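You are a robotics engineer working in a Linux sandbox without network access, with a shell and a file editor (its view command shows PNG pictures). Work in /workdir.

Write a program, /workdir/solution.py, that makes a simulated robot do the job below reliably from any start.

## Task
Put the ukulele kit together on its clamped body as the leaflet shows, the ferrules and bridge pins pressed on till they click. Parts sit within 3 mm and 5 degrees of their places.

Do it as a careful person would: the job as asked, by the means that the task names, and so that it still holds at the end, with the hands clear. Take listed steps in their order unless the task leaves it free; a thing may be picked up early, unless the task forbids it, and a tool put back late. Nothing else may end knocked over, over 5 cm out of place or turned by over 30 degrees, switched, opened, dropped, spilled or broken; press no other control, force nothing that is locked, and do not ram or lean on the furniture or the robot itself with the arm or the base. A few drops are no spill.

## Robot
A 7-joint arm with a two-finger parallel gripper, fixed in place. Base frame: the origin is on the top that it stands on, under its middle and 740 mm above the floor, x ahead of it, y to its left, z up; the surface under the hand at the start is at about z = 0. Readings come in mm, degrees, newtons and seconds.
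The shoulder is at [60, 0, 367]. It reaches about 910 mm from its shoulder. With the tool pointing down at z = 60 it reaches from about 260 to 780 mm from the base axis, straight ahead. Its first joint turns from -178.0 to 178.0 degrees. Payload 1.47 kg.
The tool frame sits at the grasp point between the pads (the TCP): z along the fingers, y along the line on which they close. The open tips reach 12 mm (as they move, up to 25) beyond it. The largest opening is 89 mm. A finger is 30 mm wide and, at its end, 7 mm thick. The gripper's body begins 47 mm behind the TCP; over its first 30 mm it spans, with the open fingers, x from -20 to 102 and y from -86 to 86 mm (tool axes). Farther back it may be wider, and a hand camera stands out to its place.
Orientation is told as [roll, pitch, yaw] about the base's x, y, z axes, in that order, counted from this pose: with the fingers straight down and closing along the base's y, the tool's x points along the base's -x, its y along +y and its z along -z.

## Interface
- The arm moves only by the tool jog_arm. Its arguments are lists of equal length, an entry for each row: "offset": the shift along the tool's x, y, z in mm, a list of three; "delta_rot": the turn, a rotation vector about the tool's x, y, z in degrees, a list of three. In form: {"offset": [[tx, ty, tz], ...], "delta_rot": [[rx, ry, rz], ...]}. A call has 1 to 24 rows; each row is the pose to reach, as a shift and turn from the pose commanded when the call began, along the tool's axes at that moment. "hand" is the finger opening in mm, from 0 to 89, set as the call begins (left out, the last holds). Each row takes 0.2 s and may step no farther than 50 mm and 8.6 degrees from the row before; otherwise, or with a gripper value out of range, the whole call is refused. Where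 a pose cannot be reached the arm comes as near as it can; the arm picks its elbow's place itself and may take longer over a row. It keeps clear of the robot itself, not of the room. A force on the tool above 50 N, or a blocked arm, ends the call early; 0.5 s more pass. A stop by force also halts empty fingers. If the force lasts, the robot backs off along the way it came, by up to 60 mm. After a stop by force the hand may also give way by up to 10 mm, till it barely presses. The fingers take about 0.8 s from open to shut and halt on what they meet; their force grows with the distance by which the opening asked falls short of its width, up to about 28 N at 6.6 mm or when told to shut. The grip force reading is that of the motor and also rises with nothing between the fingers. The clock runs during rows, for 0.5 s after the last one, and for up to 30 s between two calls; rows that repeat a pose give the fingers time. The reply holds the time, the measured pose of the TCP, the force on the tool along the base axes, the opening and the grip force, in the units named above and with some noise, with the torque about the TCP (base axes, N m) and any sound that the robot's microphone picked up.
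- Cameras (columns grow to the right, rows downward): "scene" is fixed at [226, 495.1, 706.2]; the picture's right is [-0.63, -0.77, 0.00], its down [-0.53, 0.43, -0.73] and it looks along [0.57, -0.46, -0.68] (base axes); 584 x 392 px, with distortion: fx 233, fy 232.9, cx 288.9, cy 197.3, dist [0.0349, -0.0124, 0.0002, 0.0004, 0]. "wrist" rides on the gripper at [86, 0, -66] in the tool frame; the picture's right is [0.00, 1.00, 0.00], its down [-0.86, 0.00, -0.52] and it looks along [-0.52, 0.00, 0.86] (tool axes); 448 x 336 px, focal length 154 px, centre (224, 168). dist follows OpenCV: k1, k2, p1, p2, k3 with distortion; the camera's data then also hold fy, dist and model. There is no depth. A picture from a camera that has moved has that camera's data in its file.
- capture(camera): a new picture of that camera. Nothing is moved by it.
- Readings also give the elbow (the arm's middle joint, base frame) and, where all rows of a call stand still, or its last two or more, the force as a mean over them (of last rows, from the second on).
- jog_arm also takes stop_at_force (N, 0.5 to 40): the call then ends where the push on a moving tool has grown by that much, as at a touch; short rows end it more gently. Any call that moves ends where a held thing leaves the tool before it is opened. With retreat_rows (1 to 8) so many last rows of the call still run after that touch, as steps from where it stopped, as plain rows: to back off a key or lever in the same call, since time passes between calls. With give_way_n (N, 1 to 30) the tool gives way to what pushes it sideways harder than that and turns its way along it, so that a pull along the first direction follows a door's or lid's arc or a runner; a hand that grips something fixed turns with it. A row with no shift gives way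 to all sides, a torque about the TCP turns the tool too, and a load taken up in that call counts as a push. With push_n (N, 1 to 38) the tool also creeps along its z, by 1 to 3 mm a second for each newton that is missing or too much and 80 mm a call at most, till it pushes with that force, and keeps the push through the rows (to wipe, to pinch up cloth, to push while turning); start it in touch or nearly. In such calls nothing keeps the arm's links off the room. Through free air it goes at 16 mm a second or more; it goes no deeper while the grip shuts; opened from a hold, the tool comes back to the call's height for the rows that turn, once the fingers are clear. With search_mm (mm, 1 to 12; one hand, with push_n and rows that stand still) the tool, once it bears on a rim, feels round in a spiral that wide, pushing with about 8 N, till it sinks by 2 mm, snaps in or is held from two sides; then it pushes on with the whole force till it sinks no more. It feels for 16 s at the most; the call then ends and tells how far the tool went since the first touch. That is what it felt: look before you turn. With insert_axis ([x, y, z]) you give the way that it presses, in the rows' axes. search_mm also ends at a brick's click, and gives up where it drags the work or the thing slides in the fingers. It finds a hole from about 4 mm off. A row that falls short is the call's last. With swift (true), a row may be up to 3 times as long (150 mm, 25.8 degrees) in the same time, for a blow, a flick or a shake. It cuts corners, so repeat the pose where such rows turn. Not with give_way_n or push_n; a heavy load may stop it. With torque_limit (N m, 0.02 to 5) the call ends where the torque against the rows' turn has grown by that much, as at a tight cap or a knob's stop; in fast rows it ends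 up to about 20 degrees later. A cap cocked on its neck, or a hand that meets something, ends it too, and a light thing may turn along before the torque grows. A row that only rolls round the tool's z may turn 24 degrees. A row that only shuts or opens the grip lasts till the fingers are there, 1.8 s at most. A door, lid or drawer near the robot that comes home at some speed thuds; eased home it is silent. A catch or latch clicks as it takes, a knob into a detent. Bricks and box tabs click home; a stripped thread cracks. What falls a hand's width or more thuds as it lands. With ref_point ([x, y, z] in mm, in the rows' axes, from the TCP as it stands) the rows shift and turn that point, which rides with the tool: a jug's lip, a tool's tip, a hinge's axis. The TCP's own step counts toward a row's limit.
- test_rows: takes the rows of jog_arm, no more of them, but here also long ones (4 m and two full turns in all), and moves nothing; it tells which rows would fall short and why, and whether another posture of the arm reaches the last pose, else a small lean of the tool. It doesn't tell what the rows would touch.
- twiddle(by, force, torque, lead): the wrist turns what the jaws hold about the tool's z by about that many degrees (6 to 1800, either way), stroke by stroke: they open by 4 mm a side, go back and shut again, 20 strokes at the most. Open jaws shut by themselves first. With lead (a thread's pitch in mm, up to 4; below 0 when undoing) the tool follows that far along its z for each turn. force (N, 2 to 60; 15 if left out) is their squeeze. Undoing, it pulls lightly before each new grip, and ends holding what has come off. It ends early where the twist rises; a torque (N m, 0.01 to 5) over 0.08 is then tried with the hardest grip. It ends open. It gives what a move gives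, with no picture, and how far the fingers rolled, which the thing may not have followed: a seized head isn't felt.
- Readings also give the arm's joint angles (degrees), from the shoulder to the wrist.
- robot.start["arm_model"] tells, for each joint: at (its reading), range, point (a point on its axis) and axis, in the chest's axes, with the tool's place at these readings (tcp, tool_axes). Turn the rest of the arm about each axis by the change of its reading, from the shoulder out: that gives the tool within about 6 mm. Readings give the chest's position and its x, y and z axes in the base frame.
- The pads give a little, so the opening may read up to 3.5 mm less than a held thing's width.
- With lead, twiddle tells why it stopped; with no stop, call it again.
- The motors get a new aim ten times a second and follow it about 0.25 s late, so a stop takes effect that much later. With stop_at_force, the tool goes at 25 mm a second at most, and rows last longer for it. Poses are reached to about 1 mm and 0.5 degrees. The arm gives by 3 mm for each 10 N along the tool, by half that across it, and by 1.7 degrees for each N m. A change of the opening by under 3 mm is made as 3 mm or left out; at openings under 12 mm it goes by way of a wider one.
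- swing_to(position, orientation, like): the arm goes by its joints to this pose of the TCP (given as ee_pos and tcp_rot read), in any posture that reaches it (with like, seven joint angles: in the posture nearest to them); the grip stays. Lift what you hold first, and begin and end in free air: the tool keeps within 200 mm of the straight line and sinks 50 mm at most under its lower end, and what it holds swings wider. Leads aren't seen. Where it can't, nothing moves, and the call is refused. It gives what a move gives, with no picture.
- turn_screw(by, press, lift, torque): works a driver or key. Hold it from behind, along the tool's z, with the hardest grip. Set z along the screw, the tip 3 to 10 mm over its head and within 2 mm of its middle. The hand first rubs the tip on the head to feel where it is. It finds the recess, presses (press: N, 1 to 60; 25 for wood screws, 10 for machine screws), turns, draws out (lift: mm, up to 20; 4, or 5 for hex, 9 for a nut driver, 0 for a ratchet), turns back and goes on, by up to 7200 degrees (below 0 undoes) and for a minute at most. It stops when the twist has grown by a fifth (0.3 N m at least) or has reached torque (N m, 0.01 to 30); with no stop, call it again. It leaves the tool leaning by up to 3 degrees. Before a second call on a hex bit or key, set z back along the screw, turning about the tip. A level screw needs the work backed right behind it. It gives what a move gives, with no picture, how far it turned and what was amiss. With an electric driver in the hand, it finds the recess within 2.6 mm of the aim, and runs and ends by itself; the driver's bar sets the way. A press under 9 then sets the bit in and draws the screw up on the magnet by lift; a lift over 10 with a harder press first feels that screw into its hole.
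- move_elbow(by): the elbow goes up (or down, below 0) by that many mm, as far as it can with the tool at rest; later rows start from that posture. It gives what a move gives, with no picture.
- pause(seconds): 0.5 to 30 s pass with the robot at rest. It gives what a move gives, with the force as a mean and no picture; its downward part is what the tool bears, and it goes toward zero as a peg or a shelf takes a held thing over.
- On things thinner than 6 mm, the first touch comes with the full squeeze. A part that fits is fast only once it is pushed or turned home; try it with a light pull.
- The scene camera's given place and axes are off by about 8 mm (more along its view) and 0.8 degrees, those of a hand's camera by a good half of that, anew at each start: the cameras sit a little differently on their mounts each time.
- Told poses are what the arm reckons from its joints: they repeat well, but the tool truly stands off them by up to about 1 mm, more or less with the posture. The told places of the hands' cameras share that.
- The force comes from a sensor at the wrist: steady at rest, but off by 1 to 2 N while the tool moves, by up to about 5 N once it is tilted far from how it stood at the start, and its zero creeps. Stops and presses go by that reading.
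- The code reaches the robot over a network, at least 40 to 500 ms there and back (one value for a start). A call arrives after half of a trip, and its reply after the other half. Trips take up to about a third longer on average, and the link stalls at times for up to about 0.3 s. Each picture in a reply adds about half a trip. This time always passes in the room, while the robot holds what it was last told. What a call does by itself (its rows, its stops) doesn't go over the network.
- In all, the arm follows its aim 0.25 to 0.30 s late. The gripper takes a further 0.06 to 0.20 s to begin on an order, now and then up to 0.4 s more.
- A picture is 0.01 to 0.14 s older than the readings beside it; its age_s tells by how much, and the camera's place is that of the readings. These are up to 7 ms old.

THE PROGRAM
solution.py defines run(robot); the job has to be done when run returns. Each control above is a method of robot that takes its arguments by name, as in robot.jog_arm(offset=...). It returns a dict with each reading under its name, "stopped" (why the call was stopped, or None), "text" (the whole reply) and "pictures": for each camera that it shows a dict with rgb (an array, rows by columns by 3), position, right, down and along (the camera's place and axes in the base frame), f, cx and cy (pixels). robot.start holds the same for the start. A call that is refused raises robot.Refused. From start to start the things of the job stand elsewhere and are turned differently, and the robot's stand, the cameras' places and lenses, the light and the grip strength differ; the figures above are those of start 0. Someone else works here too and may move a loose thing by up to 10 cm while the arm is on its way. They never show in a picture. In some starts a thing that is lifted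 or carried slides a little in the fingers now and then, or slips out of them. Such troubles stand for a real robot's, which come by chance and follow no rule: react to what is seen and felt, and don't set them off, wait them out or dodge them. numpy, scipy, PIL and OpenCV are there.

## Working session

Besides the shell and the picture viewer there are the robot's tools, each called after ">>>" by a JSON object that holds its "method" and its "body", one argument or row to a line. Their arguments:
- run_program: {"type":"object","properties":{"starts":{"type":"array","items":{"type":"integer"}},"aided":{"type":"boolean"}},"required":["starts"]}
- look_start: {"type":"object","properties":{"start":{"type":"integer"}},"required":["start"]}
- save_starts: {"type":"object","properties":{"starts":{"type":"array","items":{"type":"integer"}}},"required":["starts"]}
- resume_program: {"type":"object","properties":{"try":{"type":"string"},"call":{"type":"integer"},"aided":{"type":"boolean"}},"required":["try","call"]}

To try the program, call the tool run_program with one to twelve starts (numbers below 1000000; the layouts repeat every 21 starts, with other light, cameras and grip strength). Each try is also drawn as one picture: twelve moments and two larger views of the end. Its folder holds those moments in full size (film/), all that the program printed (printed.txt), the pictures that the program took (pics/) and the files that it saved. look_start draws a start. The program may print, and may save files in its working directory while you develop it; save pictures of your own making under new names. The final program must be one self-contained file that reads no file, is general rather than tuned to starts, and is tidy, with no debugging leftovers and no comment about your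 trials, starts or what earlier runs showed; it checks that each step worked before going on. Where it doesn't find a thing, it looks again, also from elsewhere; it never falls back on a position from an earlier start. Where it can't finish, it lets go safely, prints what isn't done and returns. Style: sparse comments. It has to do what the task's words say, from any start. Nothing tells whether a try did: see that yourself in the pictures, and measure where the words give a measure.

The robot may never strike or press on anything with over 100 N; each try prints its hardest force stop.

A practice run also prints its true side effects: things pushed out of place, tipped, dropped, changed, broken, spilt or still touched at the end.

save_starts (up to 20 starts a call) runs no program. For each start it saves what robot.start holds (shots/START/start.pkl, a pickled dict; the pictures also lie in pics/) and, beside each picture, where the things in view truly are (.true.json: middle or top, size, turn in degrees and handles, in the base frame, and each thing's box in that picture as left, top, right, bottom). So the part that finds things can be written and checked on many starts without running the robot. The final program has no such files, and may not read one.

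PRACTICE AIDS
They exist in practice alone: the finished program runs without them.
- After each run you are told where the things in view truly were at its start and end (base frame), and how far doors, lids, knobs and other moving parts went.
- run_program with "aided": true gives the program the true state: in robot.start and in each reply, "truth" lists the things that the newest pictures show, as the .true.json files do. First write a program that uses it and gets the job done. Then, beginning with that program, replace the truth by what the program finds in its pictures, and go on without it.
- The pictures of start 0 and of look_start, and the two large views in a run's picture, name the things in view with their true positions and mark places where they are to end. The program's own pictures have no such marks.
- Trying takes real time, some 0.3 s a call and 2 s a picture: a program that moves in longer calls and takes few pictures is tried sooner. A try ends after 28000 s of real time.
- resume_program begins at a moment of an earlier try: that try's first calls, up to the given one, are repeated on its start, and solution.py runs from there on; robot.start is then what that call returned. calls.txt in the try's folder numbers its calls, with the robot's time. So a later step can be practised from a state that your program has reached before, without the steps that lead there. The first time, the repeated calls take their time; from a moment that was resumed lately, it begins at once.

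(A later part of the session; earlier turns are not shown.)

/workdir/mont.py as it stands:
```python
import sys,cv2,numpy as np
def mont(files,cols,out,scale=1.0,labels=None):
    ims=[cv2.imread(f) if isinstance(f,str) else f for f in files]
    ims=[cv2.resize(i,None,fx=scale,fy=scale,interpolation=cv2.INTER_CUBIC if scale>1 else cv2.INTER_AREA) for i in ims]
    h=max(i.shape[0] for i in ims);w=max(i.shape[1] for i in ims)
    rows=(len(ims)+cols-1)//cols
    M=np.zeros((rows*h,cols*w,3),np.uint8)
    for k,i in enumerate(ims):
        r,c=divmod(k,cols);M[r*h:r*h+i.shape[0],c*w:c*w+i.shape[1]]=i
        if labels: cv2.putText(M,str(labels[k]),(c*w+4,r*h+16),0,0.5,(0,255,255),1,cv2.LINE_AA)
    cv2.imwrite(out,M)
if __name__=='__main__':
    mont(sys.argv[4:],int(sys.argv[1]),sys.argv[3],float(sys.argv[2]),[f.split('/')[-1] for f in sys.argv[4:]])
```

```bash
cd /workdir && cat src/p3_vision.py src/p4_arm.py
```

```text
# ---------------------------------------------------------------- seeing

def camera_pose(picture):
    pose = at(*picture["position"])
    u, _, vt = np.linalg.svd(np.array([picture["right"], picture["down"], picture["along"]]).T)
    pose[:3, :3] = u @ vt
    return pose


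class View:
    """A picture with its camera's pose and the things that are known to block its sight."""

    def __init__(self, picture, correction=np.eye(4)):
        self.rgb = picture["rgb"].astype(np.float32)
        self.light = (self.rgb / 255) ** 2.2
        self.focal = picture["f"]
        self.centre = np.array([picture["cx"], picture["cy"]]) - 0.5
        self.distortion = picture.get("dist", (0, 0))
        self.size = np.array(self.rgb.shape[1::-1])
        self.told = camera_pose(picture)
        self.pose = self.told @ correction
        self.tool, self.hand, self.blockers = None, [], []

    def pixels(self, local):
        flat = local[..., :2] / np.maximum(local[..., 2:], 1)
        r2 = np.minimum((flat ** 2).sum(-1, keepdims=True), 4)
        return flat * (1 + self.distortion[0] * r2 + self.distortion[1] * r2 ** 2) * self.focal + self.centre

    def sees(self, points, margin=3):
        local = apply(inv(self.pose), points)
        uv = self.pixels(local)
        seen = (local[:, 2] > 15) & (uv >= margin).all(1) & (uv <= self.size - 1 - margin).all(1)
        seen[seen] = ~hidden_by(self.blockers, self.pose[:3, 3], points[seen])
        return seen

    def sample(self, image, points):
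        uv = self.pixels(apply(inv(self.pose), points)).astype(np.float32)
        grid = uv.reshape(-1, uv.shape[-2], 2)
        out = cv2.remap(image, grid[..., 0], grid[..., 1], cv2.INTER_LINEAR, borderMode=cv2.BORDER_REPLICATE)
        return out.reshape(*uv.shape[:-1], -1)

    def colours(self):
        """Warmth, redness and brightness, all relative to the table top."""
        log = np.log(cv2.GaussianBlur(self.rgb, (0, 0), 0.6) + 4)
        hues = np.dstack([log[..., 0] - log[..., 2], log[..., 0] - log[..., 1], log.mean(2)])
        lit = hues[hues[..., 2] > 3.6]
        table = lit[lit[:, 0] < np.percentile(lit[:, 0], 3) + 0.15]
        return hues - np.median(table, axis=0).astype(np.float32)

    def match(self, group, pose, reach):
        """Finds the picture's edge beside each visible sample; errors are in pixels, outwards."""
        camera = inv(pose) @ self.pose
        point, along = group["point"], group["along"]
        sight = unit(camera[:3, 3] - point)
        face, wall = (sight * group["face"]).sum(1) > 0, (sight * group["wall"]).sum(1) > 0
        flank = unit(np.cross(along, sight)) * group["radius"][:, None]
        is_round = group["radius"] != 0
        outward = np.where(is_round[:, None], flank, np.where(face[:, None], group["wall"], group["face"]))
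        point = point + flank
        use = (is_round | (face != wall) | (group["rim"] & face)) & self.sees(apply(pose, point), 5)
        point, along, outward, beyond = point[use], along[use], outward[use], group["beyond"][use]
        if not use.any():
            return None

        to_camera = inv(camera)
        local = apply(to_camera, point)
        uv = self.pixels(local)
        tangent = unit(self.pixels(apply(to_camera, point + 0.1 * along)) - uv)
        normal = tangent[:, ::-1] * (-1, 1)
        normal *= np.sign(((self.pixels(apply(to_camera, point + 0.1 * outward)) - uv) * normal).sum(1))[:, None]

        steps = np.arange(-reach - 2, reach + 2.01, 0.25)
        profile = 0
        for aside in (-0.7, 0, 0.7):
            grid = ((uv + aside * tangent)[:, None] + normal[:, None] * steps[:, None]).astype(np.float32)
            profile = profile + cv2.remap(self.light, grid[..., 0], grid[..., 1], cv2.INTER_CUBIC,
                                          borderMode=cv2.BORDER_REPLICATE) / 3
        fall = -4 * gaussian_filter1d(255 * np.maximum(profile, 0) ** (1 / 2.2), 2.4, axis=1, order=1)
        strength = np.linalg.norm(fall, axis=2)
        peak = np.zeros(strength.shape, bool)
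        peak[:, 1:-1] = (strength[:, 1:-1] >= strength[:, 2:]) & (strength[:, 1:-1] > strength[:, :-2])
        merit = strength * peak * (fall.sum(2) * beyond[:, None] >= 0) * (np.abs(steps) <= reach + 0.25)
        rows = np.arange(len(uv))
        best = (merit * np.exp(-0.85 * (steps / reach) ** 2)).argmax(1)

        # Blur mixes light, not grey levels, so the edge is placed in linear light.
        slope = np.linalg.norm(gaussian_filter1d(profile, 2.4, axis=1, order=1), axis=2)
        near = np.abs(np.arange(len(steps)) - best[:, None]) <= 3
        top = np.clip((slope * near).argmax(1), 1, len(steps) - 2)
        a, b, c = (slope[rows, top + k] for k in (-1, 0, 1))
        error = steps[top] + 0.25 * np.clip(0.5 * (a - c) / np.minimum(a - 2 * b + c, -1e-9), -1, 1)

        pull = np.c_[normal, -(normal * local[:, :2]).sum(1) / local[:, 2]] * self.focal / local[:, 2:]
        contrast = merit[rows, best]
        return Match(error, contrast ** 2 / (contrast ** 2 + 30), np.sign(fall[rows, best].sum(1)),
                     point, pull @ camera[:3, :3].T, -np.c_[pull, np.radians(np.cross(local, pull))])

    def support(self, group, pose, tolerance=0.8):
        """The number of visible samples, and how many of them lie on an edge."""
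        found = self.match(group, pose, 2)
        if found is None:
            return 0, 0
        return len(found.error), int(((np.abs(found.error) < tolerance) & (found.weight > 0.35)).sum())


Match = namedtuple("Match", "error weight sign point pull camera_pull")
Fit = namedtuple("Fit", "pose share count doubt correction")

ON_TABLE = (8, 8, 1.0, 0.1, 0.1, 5)
FINE, WIDE = (3, 2, 1.5, 1.5), (8, 6, 4, 3, 2, 1.5, 1.5)


def refine(group, views, guess, spread=ON_TABLE, reaches=FINE, pivot=(0, 0, 0), calibrate=False):
    """Fits an edge model to the views. spread is the guess's uncertainty along and about its own axes.

    The arm's reckoning drifts as it moves, so the result holds where the last view was taken.
    With calibrate, the camera's offset on its mount is fitted too.
    """
    apart = [50 if calibrate else gap(view.told, views[-1].told)[0] for view in views]
    slack = np.outer(np.clip(apart, 0.1, 200), (0.005,) * 3 + (0.001,) * 3)
    mount = (5,) * 3 + (0.5,) * 3 if calibrate else (1e-3,) * 6
    prior = np.r_[spread, 0.15, mount, slack.ravel()] ** -2.0
    state, normal = np.zeros(len(prior)), np.diag(prior)
    pivot = np.array(pivot, float)
    poses = [view.pose for view in views]

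    def posed():
        for k, view in enumerate(views):
            view.pose = poses[k] @ twist(state[7:13] + state[13 + 6 * k:19 + 6 * k])
        return guess @ at(*pivot) @ twist(state) @ at(*-pivot)

    for reach in reaches:
        pose, rows, errors, weights = posed(), [], [], []
        for k, view in enumerate(views):
            found = view.match(group, pose, reach)
            if found is not None:
                row = np.zeros((len(found.error), len(prior)))
                row[:, :7] = np.c_[found.pull, np.radians(np.cross(found.point - pivot, found.pull)), found.sign]
                row[:, 7:13] = row[:, 13 + 6 * k:19 + 6 * k] = found.camera_pull
                rows.append(row)
                errors.append(found.error - found.sign * state[6])
                weights.append(found.weight / 0.4 ** 2)
        if not rows:
            break
        rows, errors, weights = np.concatenate(rows), np.concatenate(errors), np.concatenate(weights)
        step = np.zeros(len(prior))
        for scale in reach / np.array([1, 2, 3, 4, 5]):
            weighted = rows.T * (weights / (1 + ((errors - rows @ step) / scale) ** 2))
            normal = weighted @ rows + np.diag(prior)
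            step = np.linalg.solve(normal, weighted @ errors - prior * state)
        state += step
    pose = posed()
    count, good = np.sum([view.support(group, pose) for view in views], axis=0)
    for view, original in zip(views, poses):
        view.pose = original
    return Fit(pose, good / max(count, 1), count, np.sqrt(np.diag(np.linalg.inv(normal)))[:6], twist(state[7:13]))


def support(group, views, pose, tolerance=0.8):
    count, good = np.sum([view.support(group, pose, tolerance) for view in views], axis=0)
    return good / max(count, 1)


def tone_map(colours, tone):
    warm, red, bright = np.moveaxis(colours, -1, 0)
    thing, mahogany = ramp(warm, 0.1, 0.35), ramp(red, 0.5, 0.68)
    if tone == "mahogany":
        return mahogany
    if tone == "rosewood":
        return ramp(warm, 0.2, 0.42) * ramp(warm, 0.95, 0.75) * (0.5 + 0.5 * ramp(bright, 0.1, -0.3))
    if tone == "spruce":
        return 0.5 * ramp(warm - red, 0.1, 0.45) * (1 - mahogany) + 0.5 * ramp(bright, -0.6, 0.4)
    if tone == "maple":
        return thing * (1 - mahogany) * (0.5 + 0.5 * ramp(bright, -0.6, -0.1))
    if tone == "beech":
        return 0.5 * thing + 0.5 * ramp(warm, 0.6, 0.9) * (1 - mahogany)
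    if tone == "brass":
        return ramp(warm - red, 0.6, 0.9)
    return ramp(warm, 0.08, 0.2) * ramp(warm, 0.7, 0.55) * ramp(bright, -0.3, 0.1)


def top_view(views, tone, frame, half, cell):
    """The tone on the frame's plane, from whichever view sees each cell best; NaN where none does."""
    u, v = (np.arange(-h, h + 1e-6, cell) for h in half)
    ground = apply(frame, np.stack(np.meshgrid(u, v, [0.0]), -1)[:, :, 0])
    out, best = np.full(ground.shape[:2], np.nan, np.float32), np.full(ground.shape[:2], np.inf)
    for view in views:
        distance = np.linalg.norm(ground - view.pose[:3, 3], axis=2)
        better = view.sees(ground.reshape(-1, 3), 1).reshape(best.shape) & (distance < best)
        out[better] = view.sample(tone_map(view.colours(), tone), ground)[..., 0][better]
        best[better] = distance[better]
    return out


def candidates(part, views, frame, half, cell=2.0, count=4, margin=10.0):
    """Level poses on the frame's plane where the part's footprint stands out, best first."""
    tone = top_view(views, part.tone, frame, half, cell)
    known = ~np.isnan(tone)
    tone = np.where(known, tone, 0.3).astype(np.float32)
    outline = np.array(part.outline, float)
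    middle = (outline.min(0) + outline.max(0)) / 2
    radii = np.linalg.norm(outline - middle, axis=1)
    size = int((radii.max() + margin) / cell) + 2
    is_round = len(outline) > 8 and np.ptp(radii) < 1
    score, angle = np.full(tone.shape, -1.0, np.float32), np.zeros(tone.shape)
    for yaw in np.arange(0, 360, 360 if is_round else np.clip(np.degrees(2.5 * cell / radii.max()), 3, 15)):
        inside = np.zeros((2 * size + 1,) * 2, np.uint8)
        corners = (outline - middle) @ at(yaw=yaw)[:2, :2].T / cell + size
        cv2.fillPoly(inside, [np.round(corners * 16).astype(np.int32)], 1, shift=4)
        around = (cv2.distanceTransform(1 - inside, cv2.DIST_L2, 3) * cell <= margin) & (inside == 0)
        core = (cv2.distanceTransform(inside, cv2.DIST_L2, 3) * cell <= 2.5 * margin) & (inside == 1)
        response = cv2.filter2D(tone, -1, (core / core.sum() - around / around.sum()).astype(np.float32),
                                borderType=cv2.BORDER_REPLICATE)
        angle[response > score] = yaw
        score = np.maximum(score, response)
    found = []
    for _ in range(count):
        row, column = np.unravel_index(score.argmax(), score.shape)
        pose = frame @ at(column * cell - half[0], row * cell - half[1], 0, angle[row, column]) @ at(*-middle)
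        found.append((float(score[row, column]), pose))
        cv2.circle(score, (int(column), int(row)), int(min(radii.max(), 40) / cell) + 1, -1.0, -1)
    return found



def carving_angle(view, pose):
    """How far the rosette's twelve petals are turned from the pose's x axis."""
    radii, angles = np.arange(8, 19.5, 0.5), np.radians(np.arange(0, 360, 2.0))
    points = radii[:, None, None] * np.c_[np.cos(angles), np.sin(angles), 0 * angles]
    grey = view.sample(view.rgb.mean(2), apply(pose, points))[..., 0]
    wave = np.cos(2 * np.pi * (radii - 10.7) / 7.5) @ grey @ np.exp(12j * angles)
    return np.degrees(np.angle(wave)) / 12

# ---------------------------------------------------------------- moving

SHOULDER = np.array([60.0, 0.0, 367.0])
OWN_BOXES = [box((-140, 137), (-130, 221), (80, 100)), box((-100, 100), (-100, 100), (0, 80)),
             box((10, 110), (-50, 50), (100, 430)), box((-135, -65), (135, 205), (100, 1200))]
WRIST_BOXES = [box((40, 112), (-25, 25), (-100, -50)), box((-42, 42), (-42, 42), (-280, -150))]


def cloud(boxes, step=14.0):
    """Points on the boxes' surfaces."""
    out = []
    for b in boxes:
        axes = [np.linspace(-1, 1, int(min(2 * h / step, 12)) + 2) for h in b.half]
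        grid = np.stack(np.meshgrid(*axes), -1).reshape(-1, 3)
        out.append(apply(b.pose, grid[np.abs(grid).max(1) == 1] * b.half))
    return np.concatenate(out)


def hand_cloud(opening):
    palm, *fingers = hand_boxes(opening)
    return np.r_[cloud(fingers, 9), cloud([palm] + WRIST_BOXES, 30)]


def polar(pose, near=180.0):
    """Bearing, radius, height, yaw counted from the bearing, and lean of a tool pose."""
    dx, dy, _ = pose[:3, 3] - SHOULDER
    bearing, yaw = np.degrees(np.arctan2(dy, dx)), yaw_of(pose @ DOWN)
    lean = rotvec_of(at(yaw=-yaw) @ pose @ DOWN)
    return np.array([bearing, np.hypot(dx, dy), pose[2, 3], near + wrap(yaw - bearing - near), *lean[:2]])


def unpolar(p):
    return at(*SHOULDER[:2], 0, p[0]) @ at(p[1], 0, p[2], p[3]) @ turn([p[4], p[5], 0]) @ DOWN


def strain(pose):
    """0 for a comfortable tool pose, more towards the arm's limits, infinite beyond them."""
    wrist = apply(pose, -247 * Z) - SHOULDER
    radius = np.hypot(*wrist[:2])
    stretch, roll = np.hypot(radius - 76, wrist[2]), abs(polar(pose)[3] - 180)
    if stretch > 644 or radius < 168 or roll > 168:
        return np.inf
    return 3 * ramp(stretch, 615, 644) + 3 * ramp(radius, 205, 168) + 3 * ramp(roll, 135, 168)


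def clearance(boxes, points, pose):
    world = apply(pose, points)
    middle = (world.min(0) + world.max(0)) / 2
    reach = np.linalg.norm(world - middle, axis=1).max() + 40
    near = [b for b in boxes if box_distance([b], middle[None])[0] < reach]
    return min(world[:, 2].min(), box_distance(near, world).min())


def straight(a, b, step=40.0):
    change = inv(a) @ b
    shift, rotvec = change[:3, 3], rotvec_of(change)
    count = int(max(np.linalg.norm(shift) / step, np.linalg.norm(rotvec) / 8)) + 1
    return [a @ twist(np.r_[shift, rotvec] * k / count) for k in range(1, count + 1)]


def arcs(corners):
    """Rows along straight lines in polar space, which keep the last joint within its range."""
    rows = []
    for a, b in zip(corners, corners[1:]):
        d = b - a
        length = np.linalg.norm([np.radians(d[0]) * max(a[1], b[1]), d[1], d[2]])
        angle = max(abs(d[0] + d[3]) + np.hypot(d[4], d[5]), abs(d[0]))
        if length > 0.05 or angle > 0.05:
            count = int(max(length / 42, angle / 8)) + 1
            rows += [unpolar(a + d * k / count) for k in range(1, count + 1)]
    return rows


class Arm:
    def __init__(self, robot):
        self.robot = robot
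        self.reading = robot.start
        self.aim = self.pose
        self.correction = np.eye(4)
        self.mounts = [inv(self.pose) @ camera_pose(robot.start["pictures"]["wrist"])]
        self.clicks = 0
        self.grasp = None

    @property
    def pose(self):
        pose = at(*self.reading["ee_pos"])
        pose[:3, :3] = Rotation.from_euler("xyz", self.reading["tcp_rot"], degrees=True).as_matrix()
        return pose @ DOWN

    @property
    def width(self):
        return self.reading["width"]

    @property
    def force(self):
        return np.array(self.reading["contact_force"])

    @property
    def told_mount(self):
        first = self.mounts[0]
        changes = [np.r_[m[:3, 3], rotvec_of(m)] for m in (inv(first) @ m for m in self.mounts)]
        return first @ twist(np.median(changes, axis=0))

    @property
    def mount(self):
        return self.told_mount @ self.correction

    def take(self, reading):
        self.reading = reading
        sounds = [line for line in reading["text"].splitlines() if line.startswith("heard")]
        self.clicks += any("snap" in line or "click" in line for line in sounds)
        if sounds or reading["stopped"] and "as was asked" not in reading["stopped"]: note("  !!", reading["time_s"], sounds, reading["stopped"], reading["width"], self.pose[:3, 3])  #DEV
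        if self.grasp and self.width < 0.6 * self.grasp:
            self.aim, self.grasp = self.pose, None
            raise Dropped("it slipped out of the fingers")
        distance, angle = gap(self.aim, self.pose)
        return distance < 3 and angle < 1.5

    def rows_for(self, poses):
        steps = [inv(self.aim) @ pose for pose in poses]
        return {"offset": [s[:3, 3].round(3).tolist() for s in steps],
                "delta_rot": [rotvec_of(s).round(4).tolist() for s in steps]}

    def jog(self, poses, **options):
        """Runs through the poses; False if the arm was stopped or fell short."""
        while poses:
            count = min(len(poses), 20 if any(gap(self.aim, p)[1] > 160 for p in poses[:24]) else 24)
            rows, self.aim, poses = self.rows_for(poses[:count]), poses[count - 1], poses[count:]
            arrived = self.take(self.robot.jog_arm(**rows, **options))
            if self.reading["stopped"] or not arrived:
                if not self.reading["stopped"]: note("  !! short", gap(self.aim, self.pose), self.reading["joint angles"], self.reading["text"].splitlines()[-1][:150])  #DEV
                self.aim = self.pose
                return False
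        return True

    def line(self, goal, step=40.0, **options):
        return self.jog(straight(self.aim, goal, step), **options)

    def shift(self, offset, step=40.0, **options):
        return self.line(at(*offset) @ self.aim, step, **options)

    def nudge(self, goal, step, **options):
        """Moves so that the measured pose, rather than the commanded one, comes to the goal."""
        return self.line(goal @ inv(self.pose) @ self.aim, step, **options)

    def wait(self, seconds=0.5):
        self.take(self.robot.pause(seconds=seconds))

    def fingers(self, opening):
        self.jog([self.aim] * 3, hand=float(opening))
        for _ in range(5):
            before = self.width
            self.wait()
            if abs(self.width - before) < 0.15:
                break

    def here(self):
        return polar(self.aim, 180 - self.reading["joint angles"][6])

    def can_follow(self, corners):
        poses = []
        for a, b in zip(corners, corners[1:]):
            count = int(max(abs(b[0] - a[0]) / 30, abs(b[0] + b[3] - a[0] - a[3]) / 60)) + 1
            poses += [unpolar(a + (b - a) * k / count) for k in range(1, count + 1)]
        try:
            return "every row is in reach" in self.robot.test_rows(**self.rows_for(poses[:24]))["text"]
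        except self.robot.Refused:
            return True

    def route(self, goal, boxes, points):
        """The lowest clear way to the goal, as polar corners."""
        a, b = self.here(), polar(goal)
        ends = [clearance(boxes, points, pose) for pose in (self.aim, goal)]
        lowest = min((points @ pose[2, :3]).min() for pose in (self.aim, goal))
        far = np.linalg.norm(self.aim[:2, 3] - goal[:2, 3]) > 110
        base = max(a[2], b[2], 100 - lowest if far else 0)
        best = None
        for rise, middle in itertools.product((0, 25, 60, 110, 170), (None, 330)):
            high = [np.r_[p[:2], base + rise, p[3:]] for p in (a, b)]
            if middle:
                high.insert(1, np.r_[(a[0] + b[0]) / 2, middle, base + rise, (a[3] + b[3]) / 2, 0, 0])
            corners = [a, *high, b]
            room = min([clearance(boxes, points, pose) for pose in arcs(corners)] + ends)
            if room >= min(15, min(ends) - 0.5):
                return corners
            if best is None or room > best[0]:
                best = room, corners
        if best[0] < min(2, min(ends) - 5):
            raise Trouble("there is no clear way")
        return best[1]

    def travel(self, goal, boxes, points):
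        if not self.jog(arcs(self.route(goal, boxes, points)) + [goal] * 3):
            self.straighten()
            if not self.jog(arcs(self.route(goal, boxes, points)) + [goal] * 3):
                raise Trouble("the arm could not get there")
        self.straighten()

    def straighten(self):
        """Brings the elbow back up when it has drifted to the side."""
        joints = self.reading["joint angles"]
        if abs(joints[2]) > 40 and abs(joints[6]) < 160:
            self.take(self.robot.move_elbow(by=400))

    def settle(self, goal, point=(0, 0, 0), within=0.25, hop=8.0):
        """Lands on the goal from above. The joints stick, so each correction needs a run-up."""
        aim = goal
        for _ in range(6):
            if not self.jog(straight(self.aim, at(z=hop) @ aim) + straight(at(z=hop) @ aim, aim, 4) + [aim] * 2):
                return False
            miss = apply(goal, point) - apply(self.pose, point)
            spin = wrap(yaw_of(goal @ DOWN) - yaw_of(self.pose @ DOWN))
            if np.hypot(*miss[:2]) <= within and abs(miss[2]) < 0.7 and abs(spin) < 0.35:
                break
            centre = apply(aim, point)
            aim = at(*(centre + 0.8 * miss), spin * (abs(spin) > 0.25)) @ at(*-centre) @ aim
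        return True

    def look(self):
        view = View(self.robot.capture(camera="wrist")["pictures"]["wrist"], self.correction)
        self.mounts.append(inv(self.pose) @ view.told)
        view.tool = view.told @ inv(self.told_mount)
        view.hand = view.blockers = moved(view.tool, hand_boxes(self.width, 0.8))
        return view
```

```bash
cd /workdir && cat src/p5_job.py
```

```text
# ---------------------------------------------------------------- the bench

# Behind the jig stand the leaflet, leaning back, a mug and the wall.
BACKDROP = [box((-440, 200), (0, 200), (-20, 300), at(0, 175, -66) @ turn(X * -27)),
            box((370, 520), (280, 430), (-66, 34)), box((-1000, 1000), (430, 600), (-66, 1200))]
SURVEY_SPOTS = [(270, 40), (-120, -50), (-400, -30), (80, -170), (-280, -210), (-560, -90), (420, -120), (0, 130)]


class Bench:
    """Knows where things are, and looks for them."""

    def __init__(self, robot):
        self.robot = robot
        self.arm = Arm(robot)
        self.where = {}
        self.stock = {}
        self.rests = []
        self.load = []

    @property
    def body(self):
        return self.pose_of("body")

    def pose_of(self, name):
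        if name in self.stock:
            return self.pose_of(HOLDER.name) @ self.stock[name][1]
        return self.where[name][1]

    def solids(self, without=()):
        things = {**self.where, **(self.stock if HOLDER.name in self.where else {})}
        return OWN_BOXES + [b for name, (part, _) in things.items() if name not in without
                            for b in moved(self.pose_of(name), part.boxes)]

    def obstacles(self, without=()):
        return self.solids(without) + self.rests + (moved(self.body, BACKDROP) if "body" in self.where else [])

    def points(self):
        hand = hand_cloud(self.arm.width)
        return np.r_[hand, cloud(self.load)] if self.load else hand

    def travel(self, goal):
        self.arm.travel(goal, self.obstacles(), self.points())

    def screened(self, views, name):
        """The views, told what may hide the named thing."""
        for view in views:
            load = [Box(view.tool @ b.pose, b.half + 2) for b in self.load] if view.hand else []
            view.blockers = view.hand + load + self.solids([name])
        return views

    def visit(self, options, room=10.0):
        """Goes to the cheapest of the (cost, tool pose) options that is clear and within reach."""
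        here, boxes, points = self.arm.here(), self.obstacles(), self.points()
        ranked = sorted(((cost + strain(pose) + abs(polar(pose)[3] - here[3]) / 200, k)
                         for k, (cost, pose) in enumerate(options)))
        tests = 0
        for cost, k in ranked:
            pose = options[k][1]
            if cost == np.inf or tests > 12:
                break
            if clearance(boxes, points, pose) < room:
                continue
            tests += 1
            try:
                corners = self.arm.route(pose, boxes, points)
            except Trouble:
                continue
            if self.arm.can_follow(corners):
                self.travel(pose)
                return True
        return False

    def overlook(self, target, distance):
        """A picture of the target from about that far, as steep as the arm allows."""
        options, mount = [], self.arm.mount
        screens = OWN_BOXES + (moved(self.body, BODY.boxes[:2]) if "body" in self.where else [])
        for yaw, pitch in itertools.product(range(0, 360, 20), (25, 12, 0, -15, -30)):
            tool = at(yaw=yaw) @ turn(Y * pitch) @ DOWN
            tool[:3, 3] = target - apply(tool @ mount, distance * unit(np.array([0, -0.25, 1])))
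            eye = apply(tool, mount[:3, 3])
            hidden = hidden_by(screens, eye, target + 12 * Z + np.pad(disc(45, 6), ((0, 0), (0, 1)))).mean()
            options.append((abs(pitch - 12) / 15 + 6 * hidden, tool))
        return [self.arm.look()] if self.visit(options, 25) else []

    def find_body(self):
        views = [View(self.robot.start["pictures"]["scene"])]
        for spot in ((330, 0), (300, -350), (300, 350), None):
            for _, pose in candidates(BODY, views, at(350, 0, BODY.lies_at), (500, 850), cell=3, count=3, margin=12):
                fit = refine(BODY.edges, views, pose, (10, 10, 5, 0.5, 0.5, 5))
                if fit.share > 0.7 and fit.count > 100:
                    self.where["body"] = BODY, at(*fit.pose[:2, 3], BODY.lies_at, yaw_of(fit.pose))
                    return
            if spot:
                views = (self.overlook(np.array([*spot, 0.0]), 480)
                         or [View(self.robot.capture(camera="scene")["pictures"]["scene"])])
        raise Trouble("the ukulele's body was not found")

    def calibrate(self):
        """Measures how the hand camera sits on its mount, from views of the body all round."""
        middle = polar(self.body @ at(40, 0, 125) @ DOWN)
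        middle[1] = np.clip(middle[1], 250, 620)
        rolls = [(50, 0), (115, 25), (180, 0), (180, -25), (245, 25), (310, 0)]
        views = []
        for roll, pitch in rolls[::1 if self.arm.here()[3] < 180 else -1]:
            options = [(k, at(z=rise) @ unpolar([*middle[:3], roll + aside, 0, pitch * share]))
                       for k, (share, rise, aside) in enumerate(itertools.product((1, 0.5), (0, 40), (0, -20, 20)))]
            if self.visit(options, 15):
                views.append(self.arm.look())
        if len(views) < 3:
            raise Trouble("the body could not be seen from enough sides")
        rough = self.body
        for view in self.screened(views, "body"):
            _, guess = candidates(BODY, [view], self.body, (200, 140), count=1)[0]
            fit = refine(BODY.edges, [view], guess, (8, 8, 5, 0.5, 0.5, 3), WIDE)
            if fit.share > 0.7:
                rough = at(*fit.pose[:2, 3], BODY.lies_at, yaw_of(fit.pose))
                break
        fit = refine(BODY.edges, views, rough, (8, 8, 0.6, 0.15, 0.15, 3), (12, 10) + WIDE, calibrate=True)
        if fit.share < 0.7:
            raise Trouble("the hand camera could not be calibrated")
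        self.where["body"], self.arm.correction = (BODY, levelled(fit.pose)), fit.correction
        note("calibrated", fit.share, delta(np.eye(4), fit.correction), fit.pose[:3, 3], yaw_of(fit.pose))  #DEV

    def spot(self, part, views, centre, half):
        """Looks for the part in the given region of the views, and notes where it is."""
        frame, middle = at(*centre[:2], part.lies_at, yaw_of(self.body)), middle_of(part)
        best = None
        for score, pose in candidates(part, self.screened(views, part.name), frame, half):
            seeing = [v for v in views if v.sees(apply(pose, part.edges["point"])).mean() > 0.4]
            if score < 0.25 or not seeing:
                continue
            view = min(seeing, key=lambda v: np.linalg.norm(v.pose[:3, 3] - pose[:3, 3]))
            for flip, slide in itertools.product((0, 180), (0, -4, 4) if part is FRETBOARD else (0,)):
                guess = pose @ at(*middle, flip) @ at(*(slide * X - middle))
                fit = refine(part.edges, [view], guess, reaches=(5, 4) + FINE, pivot=middle)
                if fit.share > 0.6 and (best is None or score + fit.share > best[0]):
                    spin = carving_angle(view, fit.pose) if part is ROSETTE else 0
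                    best = score + fit.share, levelled(fit.pose) @ at(yaw=spin)
        if best:
            self.where[part.name] = part, best[1]
        note("spot", part.name, best and (best[0], best[1][:3, 3], yaw_of(best[1])))  #DEV
        return best is not None

    def survey(self, parts):
        """Looks over the table, from more places while something is missing."""
        views = []
        for count, (x, y) in enumerate(SURVEY_SPOTS):
            views += self.overlook(apply(self.body, (x, y, -65)), 360)
            if count >= 2:
                parts = [p for p in parts if not self.spot(p, views, apply(self.body, (-80, 0, 0)), (640, 400))]
                if not parts:
                    break

    def find(self, part):
        """Looks for the part where it was last, and then all over."""
        for attempt in range(2):
            if part.name in self.where:
                centre = apply(self.pose_of(part.name), middle_of(part))
                for distance in (230, 330):
                    views = self.overlook(centre, distance + length_of(part) / 5)
                    if views and self.spot(part, views, centre, (140, 140)):
                        return
            if attempt == 0:
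                self.survey([part])
        raise Trouble(f"the {part.name} was not found")
```

```bash
cd /workdir && cat src/p6_job.py; cat dev_tail.py src/dev_tail.py 2>/dev/null; cat build.sh lg.sh ol.py
```

```text
# ---------------------------------------------------------------- the job

LEANS = (0, 8, -8, 16, -16, 24, -24, 32, -32)
TRIAL_SHIFTS = [(0, 0), (0, 0), (-0.7, 0), (0.7, 0), (0, 0.7), (0, -0.7), (-1.5, 0), (1.5, 0), (-2.4, 0), (2.4, 0)]


def sideways(tool, x, y, z=0.0):
    """The tool pose shifted level along its own x and y, and up."""
    along_y = unit(tool[:3, 1] * (1, 1, 0))
    return at(*(x * np.cross(Z, along_y) + y * along_y + z * Z)) @ tool


def opening_for(grip):
    return min(89.0, grip.width + 12)


class Job(Bench):
    def seat(self, step):
        return self.pose_of(step.base) @ step.seat

    def choose(self, step):
        """The grip and the tool's pose on the part that suit both ends of the way, and the turn of symmetry."""
        pose, seat, options = self.pose_of(step.name), self.seat(step), []
        for grip, lean in itertools.product(step.grips, LEANS):
            tool = tool_for(grip, lean)
            placing = grip.cost + abs(lean) / 6 + strain(seat @ tool)
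            for spin in range(0, 360, step.symmetry):
                pick = pose @ at(yaw=spin) @ tool
                cost = (placing + strain(pick) + min(strain(sideways(pick, -60, 0, 30)), 2) / 4
                        + abs(polar(pick)[3] - polar(seat @ tool)[3]) / 400 + 0.5 * (spin == step.symmetry == 180))
                if cost < np.inf:
                    options.append((cost, grip, tool, spin))
        boxes = self.obstacles([step.name])
        for cost, grip, tool, spin in sorted(options, key=lambda option: option[0])[:150]:
            hand = hand_cloud(opening_for(grip))
            ends = [at(z=4) @ place @ tool for place in (pose @ at(yaw=spin), seat)]
            if all(clearance(boxes, hand, end) > 1.5 and clearance(boxes, hand[hand[:, 2] < -30], end) > 6
                   for end in ends):
                note("choose", round(cost, 2), tuple(grip), spin, polar(ends[0]).round(), polar(ends[1]).round())  #DEV
                return grip, tool, spin
        raise Trouble(f"the {step.name} cannot be reached")

    def peek(self, hover, x, y):
        """A picture from beside the hover pose."""
        shifts = itertools.product((1, 0.6, 0.3), (8, 40, 80), (1, -1) if y else (1,))
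        options = [(k / 2, sideways(hover, x * share, y * side, rise)) for k, (share, rise, side) in enumerate(shifts)]
        return [self.arm.look()] if self.visit(options, 6) else []

    def sight(self, step, grip, tool, spin):
        """Hovers over the part and measures it from close by."""
        anchor = HOLDER if step.name in self.stock else step.part
        views, hover = [], None
        for _ in range(3):
            pose = self.pose_of(step.name) @ at(yaw=spin)
            hover = at(z=grip.depth + 14) @ pose @ tool
            if not views:
                eye = apply(hover, self.arm.mount[:3, 3]) - apply(pose, (grip.x, grip.y, 0))
                views = self.peek(hover, -np.hypot(*eye[:2]) * (0.4 if length_of(step.part) > 150 else 0.9), 0)
            self.travel(hover)
            views.append(self.arm.look())
            name = HOLDER.name if anchor is HOLDER else step.name
            before = self.pose_of(name)
            fit = refine(anchor.edges, self.screened(views, name), before, (3, 3, 0.7, 0.1, 0.1, 2), (4,) + FINE,
                         pivot=apply(inv(before), pose[:3, 3]))
            note("source", fit.share, fit.count, delta(before, fit.pose), fit.pose[:3, 3]); keep(step.name + "_src", views, source=fit.pose)  #DEV
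            if fit.share < 0.65:
                return None
            self.where[name] = anchor, levelled(fit.pose) if anchor is not HOLDER else fit.pose
            found = self.pose_of(step.name) @ at(yaw=spin)
            if gap(found, pose)[0] < 4:
                break
        if anchor is HOLDER:
            fit = refine(step.part.edges, self.screened(views, step.name), found,
                         (0.5, 0.5, 0.1, 0.1, 0.1, 0.01 if step.symmetry < 180 else 0.5))
            note("item", fit.share, fit.count, delta(found, fit.pose))  #DEV
            if fit.share < 0.5:
                self.where[step.name] = step.part, self.pose_of(step.name)
                del self.stock[step.name]
                raise Trouble(f"the {step.name} is not in the holder")
            found = fit.pose
        return levelled(found)

    def pick(self, step):
        """Takes the part and lifts it. Returns its pose in the hand."""
        arm, part = self.arm, step.part
        anchor = HOLDER if step.name in self.stock else part
        for attempt in range(3):
            if attempt or anchor is not HOLDER:
                arm.fingers(89)
                self.find(anchor)
            grip, tool, spin = self.choose(step)
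            arm.fingers(opening_for(grip))
            pose = self.sight(step, grip, tool, spin)
            if pose is not None:
                break
        else:
            raise Trouble(f"the {step.name} could not be made out")
        arm.settle(at(z=grip.depth + 5) @ pose @ tool, within=0.5, hop=6)
        if not arm.nudge(pose @ tool, 2, stop_at_force=7):
            note("met", delta(pose @ tool, arm.pose), arm.force, arm.reading["stopped"])  #DEV
            arm.shift((0, 0, 20), 5)
            raise Trouble(f"the fingers met something on the way to the {step.name}")
        note("at", delta(pose @ tool, arm.pose), arm.force)  #DEV
        arm.fingers(0)
        note("closed", arm.width, arm.reading["gripper_force"], arm.force)  #DEV
        if abs(arm.width - grip.width) > 2.5:
            self.release(grip.width)
            raise Trouble(f"the fingers did not get hold of the {step.name}")
        held = inv(arm.pose) @ pose
        held[1, 3] -= apply(held, (grip.x, grip.y, 0))[1]
        self.stock.pop(step.name, None)
        self.where.pop(step.name, None)
        self.load = moved(held, part.boxes)
        arm.grasp = arm.width
        arm.shift((0, 0, 22), 3)
        return held

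    def release(self, width):
        self.arm.grasp, self.load = None, []
        self.arm.fingers(min(89, max(width + 8, 14)))
        self.arm.shift((0, 0, 18), 5)

    def in_hand(self, step, view, held):
        """The part's pose in the hand now. It can slide along the pads and swing between them."""
        part, view.blockers = step.part, view.hand
        pivot = inv(held)[:3, 3] * (1, 1, 0)
        long = length_of(part) > 80
        frame = at(*apply(held, pivot))
        spread = (0.3, 0.3, 0.6, 0.2, 0.2, 0.2) if not long else (0.5, 0.5, 0.6, 0.2, 1.5, 1)
        if part is BRIDGE:
            spread = (0.5, 0.5, 0.4, 0.5, 0.5, 1)

        def fitted(guess):
            return refine(part.edges, [view], view.tool @ guess, spread, pivot=pivot)

        fit = fitted(held)
        if fit.share < 0.75:
            slides = itertools.product(np.arange(-3, 3.1, 1.5), np.arange(-3, 7.6, 1.5),
                                       np.arange(-10, 10.1, 2) if long else (0,))
            guesses = [(np.hypot(2 * x, z), frame @ at(x, 0, z) @ turn(Y * swing) @ inv(frame) @ held)
                       for x, z, swing in slides]
            guesses.sort(key=lambda g: g[0] / 100 - support(part.edges, [view], view.tool @ g[1], 1.2))
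            for _, guess in guesses[:4]:
                other = fitted(guess)
                if other.share > max(fit.share + 0.08, 0.6):
                    fit = other
        out = inv(view.tool) @ fit.pose
        note("in hand", fit.share, fit.count, delta(frame, out @ inv(held) @ frame)); keep(step.name + "_hand", [view], held=out, before=held)  #DEV
        if fit.share < 0.45:
            return held
        self.load = moved(out, part.boxes)
        return out

    def aim_at_seat(self, step, held):
        """Hovers over the seat and measures it and the held part in the same picture."""
        views = self.peek(at(z=step.entry + 12) @ self.seat(step) @ inv(held), *step.peek)
        if views:
            held = self.in_hand(step, views[0], held)
        self.travel(at(z=step.entry + 12) @ self.seat(step) @ inv(held))
        views.append(self.arm.look())
        held = self.in_hand(step, views[-1], held)
        base = self.pose_of(step.base)
        fit = refine(step.socket, self.screened(views, step.base), base, (1.5, 1.5, 0.7, 0.1, 0.1, 0.3),
                     pivot=step.seat[:3, 3])
        note("socket", fit.share, fit.count, fit.doubt[:3], delta(base @ step.seat, fit.pose @ step.seat)); keep(step.name + "_sock", views, held=held, base=fit.pose)  #DEV
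        return (fit.pose if fit.share > 0.55 else base) @ step.seat, held

    def lower(self, step, seat, held):
        """Lowers the part in stages, yielding to side forces. Returns how far it still stands proud."""
        arm, free = self.arm, self.arm.force
        left, aside, stalls = step.entry + 2.5, seat[:3, 3] - (arm.pose @ held)[:3, 3], 0
        for stage in range(14):
            goal = seat.copy()
            goal[:3, 3] = (arm.pose @ held)[:3, 3] + (*aside[:2], -min(8, left + 4))
            clicks = arm.clicks
            arm.nudge(goal @ inv(held), 1, stop_at_force=step.push if stage else 4)
            arm.wait()
            if length_of(step.part) > 150:
                held = self.in_hand(step, arm.look(), held)
            before, left = left, (arm.pose @ held)[2, 3] - seat[2, 3]
            note("down", delta(seat, arm.pose @ held), (arm.force - free) @ seat[:3, :3])  #DEV
            stalls += before - left < 1
            if left < 1.4 or stalls == 2 or arm.clicks > clicks:
                break
            force = (arm.force - free) * (1, 1, 0)
            aside = np.clip(force / 6, -0.5, 0.5) * (np.linalg.norm(force) > 0.6)
        return left, held

    def insert(self, step, held):
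        arm = self.arm
        seat, held = self.aim_at_seat(step, held)
        for x, y in TRIAL_SHIFTS:
            target = sideways(seat @ inv(held), x, y) @ held
            arm.settle(at(z=step.entry + 2.5) @ target @ inv(held), held[:3, 3])
            note("settled", (x, y), delta(at(z=step.entry + 2.5) @ seat, arm.pose @ held))  #DEV
            left, held = self.lower(step, target, held)
            if left < max(step.entry - 2.5, 0) or left < 2:
                break
            arm.shift((0, 0, step.entry + 8 - left), 2)
            held = self.in_hand(step, arm.look(), held)
        else:
            raise Trouble(f"the {step.name} would not go in")
        self.release(arm.width)
        self.where[step.name] = step.part, seat

    def press(self, step, clicks):
        """Pushes the part home with the fingertips, and checks its height and place."""
        arm, seat = self.arm, self.pose_of(step.name)
        arm.fingers(step.presses[0].width)
        options = [(abs(lean) / 4, at(z=step.entry + 4 if step.entry < 10 else 10) @ seat @ tool_for(grip, lean))
                   for grip in step.presses for lean in LEANS[:5]]
        if not self.visit(options, 0.3):
            raise Trouble(f"the {step.name} cannot be pressed")
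        top = seat[2, 3] - step.presses[0].depth
        if step.part is FERRULE:
            arm.settle(arm.aim, (0, 0, 25), 0.35, 5)
        for force in (3, 30, 36) if step.clicks else (3, 8, 25):
            height = apply(arm.pose, [(x, 0, tip_depth(arm.width)) for x in (15, -15)])[:, 2].min() - top
            if force > 3 and (arm.clicks > clicks if step.clicks else force > 8 and height < 1.5):
                break
            arm.shift((0, 0, -height - 4 - force / 3), 1, stop_at_force=force)
            note("press", force, arm.width, apply(arm.pose, [(x, 0, tip_depth(arm.width)) for x in (15, -15)])[:, 2].min() - top, arm.force)  #DEV
        height = apply(arm.pose, [(x, 0, tip_depth(arm.width)) for x in (15, -15)])[:, 2].min() - top
        arm.shift((0, 0, 45), 9)
        if abs(height) > 2.2:
            raise Trouble(f"the {step.name} does not sit flush")
        if step.clicks:
            if arm.clicks == clicks:
                raise Trouble(f"the {step.name} did not click")
            return
        arm.wait()
        views = self.screened([arm.look()], step.name)
        fit = refine(step.part.edges, views, seat, (1, 1, 0.3, 0.1, 0.1, 0.01 if step.symmetry < 180 else 0.5))
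        note("seated", fit.share, fit.count, delta(seat, fit.pose)); keep(step.name + "_done", views, seat=seat)  #DEV
        if fit.share < 0.55 or gap(fit.pose, seat)[0] > 2.5:
            raise Trouble(f"the {step.name} is not in its place")
        self.where[step.name] = step.part, levelled(fit.pose)

    def fit_part(self, step):
        clicks = self.arm.clicks
        self.insert(step, self.pick(step))
        self.press(step, clicks)

    def prepare(self, steps):
        self.arm.shift((0, 0, max(0, 330 - self.arm.pose[2, 3])))
        self.find_body()
        self.calibrate()
        self.survey([NECK, FRETBOARD, BRIDGE, ROSETTE, HOLDER])
        self.rests = [b for name, boxes in RESTS.items() if name in self.where for b in moved(self.pose_of(name), boxes)]
        slots = {name: iter(poses) for name, poses in IN_HOLDER.items()}
        self.stock = {step.name: (step.part, next(slots[step.part.name])) for step in steps if step.part.name in slots}


def run(robot):
    job, steps, failed = Job(robot), leaflet(), []
    job.prepare(steps)
    for step in steps:
        if ONLY and step.name not in ONLY: continue  #DEV
        note("=====", step.name, job.arm.reading["time_s"])  #DEV
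        if step.base in failed:
            failed.append(step.name)
            continue
        try:
            job.fit_part(step)
        except Trouble as trouble:
            note("TROUBLE", trouble); print(step.name, "-", trouble)  #DEV
            failed.append(step.name)
            here = job.arm.pose[:3, 3] * (1, 1, 0)
            if job.arm.grasp and not isinstance(trouble, Dropped): break
            job.arm.grasp, job.load = None, []
            job.arm.shift((0, 0, 30)); job.arm.fingers(89)
            keep("trouble", job.overlook(here, 260) + [View(robot.capture(camera="scene")["pictures"]["scene"])], here=here)  #DEV
    print("failed:", failed)


import pickle, time
np.set_printoptions(suppress=True, precision=2, linewidth=220, floatmode="fixed")
_kept = [0]
_log = open('log.txt', 'w')
def note(*a):
    print(*[round(float(x), 2) if isinstance(x, (float, np.floating)) else x for x in a], flush=True, file=_log)
def delta(a, b):
    d = inv(a) @ b
    return np.r_[d[:3, 3], rotvec_of(d)]
def keep(name, views, **more):
    out = []
    for v in views:
        d = {k: x for k, x in v.__dict__.items() if k not in ("light", "rgb", "blockers", "hand")}
        d["rgb"] = v.rgb.astype(np.uint8); d["blockers"] = [tuple(b) for b in v.blockers]; d["hand"] = [tuple(b) for b in v.hand]
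        out.append(d)
    _kept[0] += 1
    pickle.dump(dict(views=out, **more), open(f"k{_kept[0]:03d}_{name.replace(' ', '')}.pkl", "wb"))
cd /workdir
FILES="src/p1_base.py src/p2_kit.py src/p2b_steps.py src/p3_vision.py src/p4_arm.py src/p5_job.py src/p6_job.py"
if [ "$1" = final ]; then cat $FILES | grep -v '#DEV' > solution.py
else cat $FILES dev_tail.py > solution.py; echo "ONLY = [${1}]" >> solution.py; fi
python3 -m py_compile solution.py && wc -l solution.py
# usage: lg.sh run_start [awk step regex]
sed 's/np.float64//g; s/array//g; s/  */ /g; s/\[ /[/g; s/-0\.00/0/g; s/0\.00/0/g' /workdir/runs/$1/log.txt | cut -c1-${W:-170} | awk -v r="${2:-.}" '/=====/{p=($0~r)} p'
# offline helpers
import pickle,glob,sys
exec(''.join(open('/workdir/src/'+f+'.py').read() for f in 'p1_base p2_kit p2b_steps p3_vision p4_arm p5_job p6_job'.split()))
from mont import mont
np.set_printoptions(suppress=True,precision=2,linewidth=200)
HE={'005_start3':[-1.93,-2.5,1.63,.08,-.11,-.4],'004_start3':[-1.93,-2.5,1.63,.08,-.11,-.4],'006_start18':[1.06,1.43,-.77,-.05,-.03,.05]}
def old(run,pat):
    out=[]
    for f in sorted(glob.glob(f'/workdir/runs/{run}/{pat}.pkl')):
        x=pickle.load(open(f,'rb')); v=View(x['pic'],twist(HE[run])); v.name=f.split('/')[-1][:-4]
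        T=at(*x['ee']); T[:3,:3]=Rotation.from_euler('xyz',x['rot'],degrees=True).as_matrix(); v.tool=T@DOWN
        v.blockers=moved(v.tool,hand_boxes(89,1.5)); out.append(v)
    return out
def ortho(v,frame,xr,yr,s,ticks=0,gain=1):
    xs=np.arange(xr[0],xr[1],1/s);ys=np.arange(yr[1],yr[0],-1/s)
    g=apply(frame,np.stack(np.meshgrid(xs,ys,[0.]),-1)[:,:,0])
    uv=v.pixels(apply(inv(v.pose),g)).astype(np.float32)
    im=cv2.remap(v.rgb[:,:,::-1].astype(np.uint8),uv[...,0],uv[...,1],cv2.INTER_CUBIC)
    if gain!=1: im=(255*(im/255.)**(1/gain)).astype(np.uint8)
    if ticks:
        for x in range(int(np.ceil(xr[0]/ticks))*ticks,int(xr[1]),ticks):
            for y in range(int(np.ceil(yr[0]/ticks))*ticks,int(yr[1]),ticks):
                cv2.circle(im,(int(round((x-xr[0])*s)),int(round((yr[1]-y)*s))),1,(0,255,0),-1)
    return im
def overlay(v,items,s=4,crop=None,gain=1):
    im=cv2.resize(v.rgb[:,:,::-1].astype(np.uint8),None,fx=s,fy=s,interpolation=cv2.INTER_CUBIC)
    if gain!=1: im=(255*(im/255.)**(1/gain)).astype(np.uint8)
    allp=[]
    for group,pose in items:
        m=v.match(group,pose,2)
        if m is None: continue
        uv=v.pixels(apply(inv(v.pose)@pose,m.point)); allp.append(uv)
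        for p,e,w in zip(uv,m.error,m.weight):
            cv2.circle(im,tuple(int(round(c*16)) for c in (p+.5)*s-.5),16,(0,255,0) if abs(e)<.8 and w>.35 else (0,0,255),-1,cv2.LINE_AA,4)
    if crop is not None:
        if np.isscalar(crop): crop=(crop,crop)
        if len(crop)==2:
            a=np.concatenate(allp) if allp else np.array([[224,168]]); c=(a.min(0)+a.max(0))/2; crop=(c[0]-crop[0]/2,c[1]-crop[1]/2,*crop)
        x,y,w,h=[int(k) for k in crop]; x=int(np.clip(x,0,448-w)); y=int(np.clip(y,0,336-h)); im=im[y*s:(y+h)*s,x*s:(x+w)*s]
    return im
def kept(run,name,k=-1):
    f=sorted(glob.glob(f'/workdir/runs/{run}/k*_{name}.pkl'))[k]; d=pickle.load(open(f,'rb')); vs=[]
    for x in d['views']:
        v=View.__new__(View); v.__dict__.update(x); v.rgb=v.rgb.astype(np.float32); v.light=(v.rgb/255)**2.2; v.blockers=[Box(*b) for b in v.blockers]; v.hand=[Box(*b) for b in x.get('hand',[])]; vs.append(v)
    d['views']=vs; return d
def delta(a,b):
    d=inv(a)@b; return np.r_[d[:3,3],rotvec_of(d)]
def note(*a): print(*a)
def keep(*a,**k): pass
```

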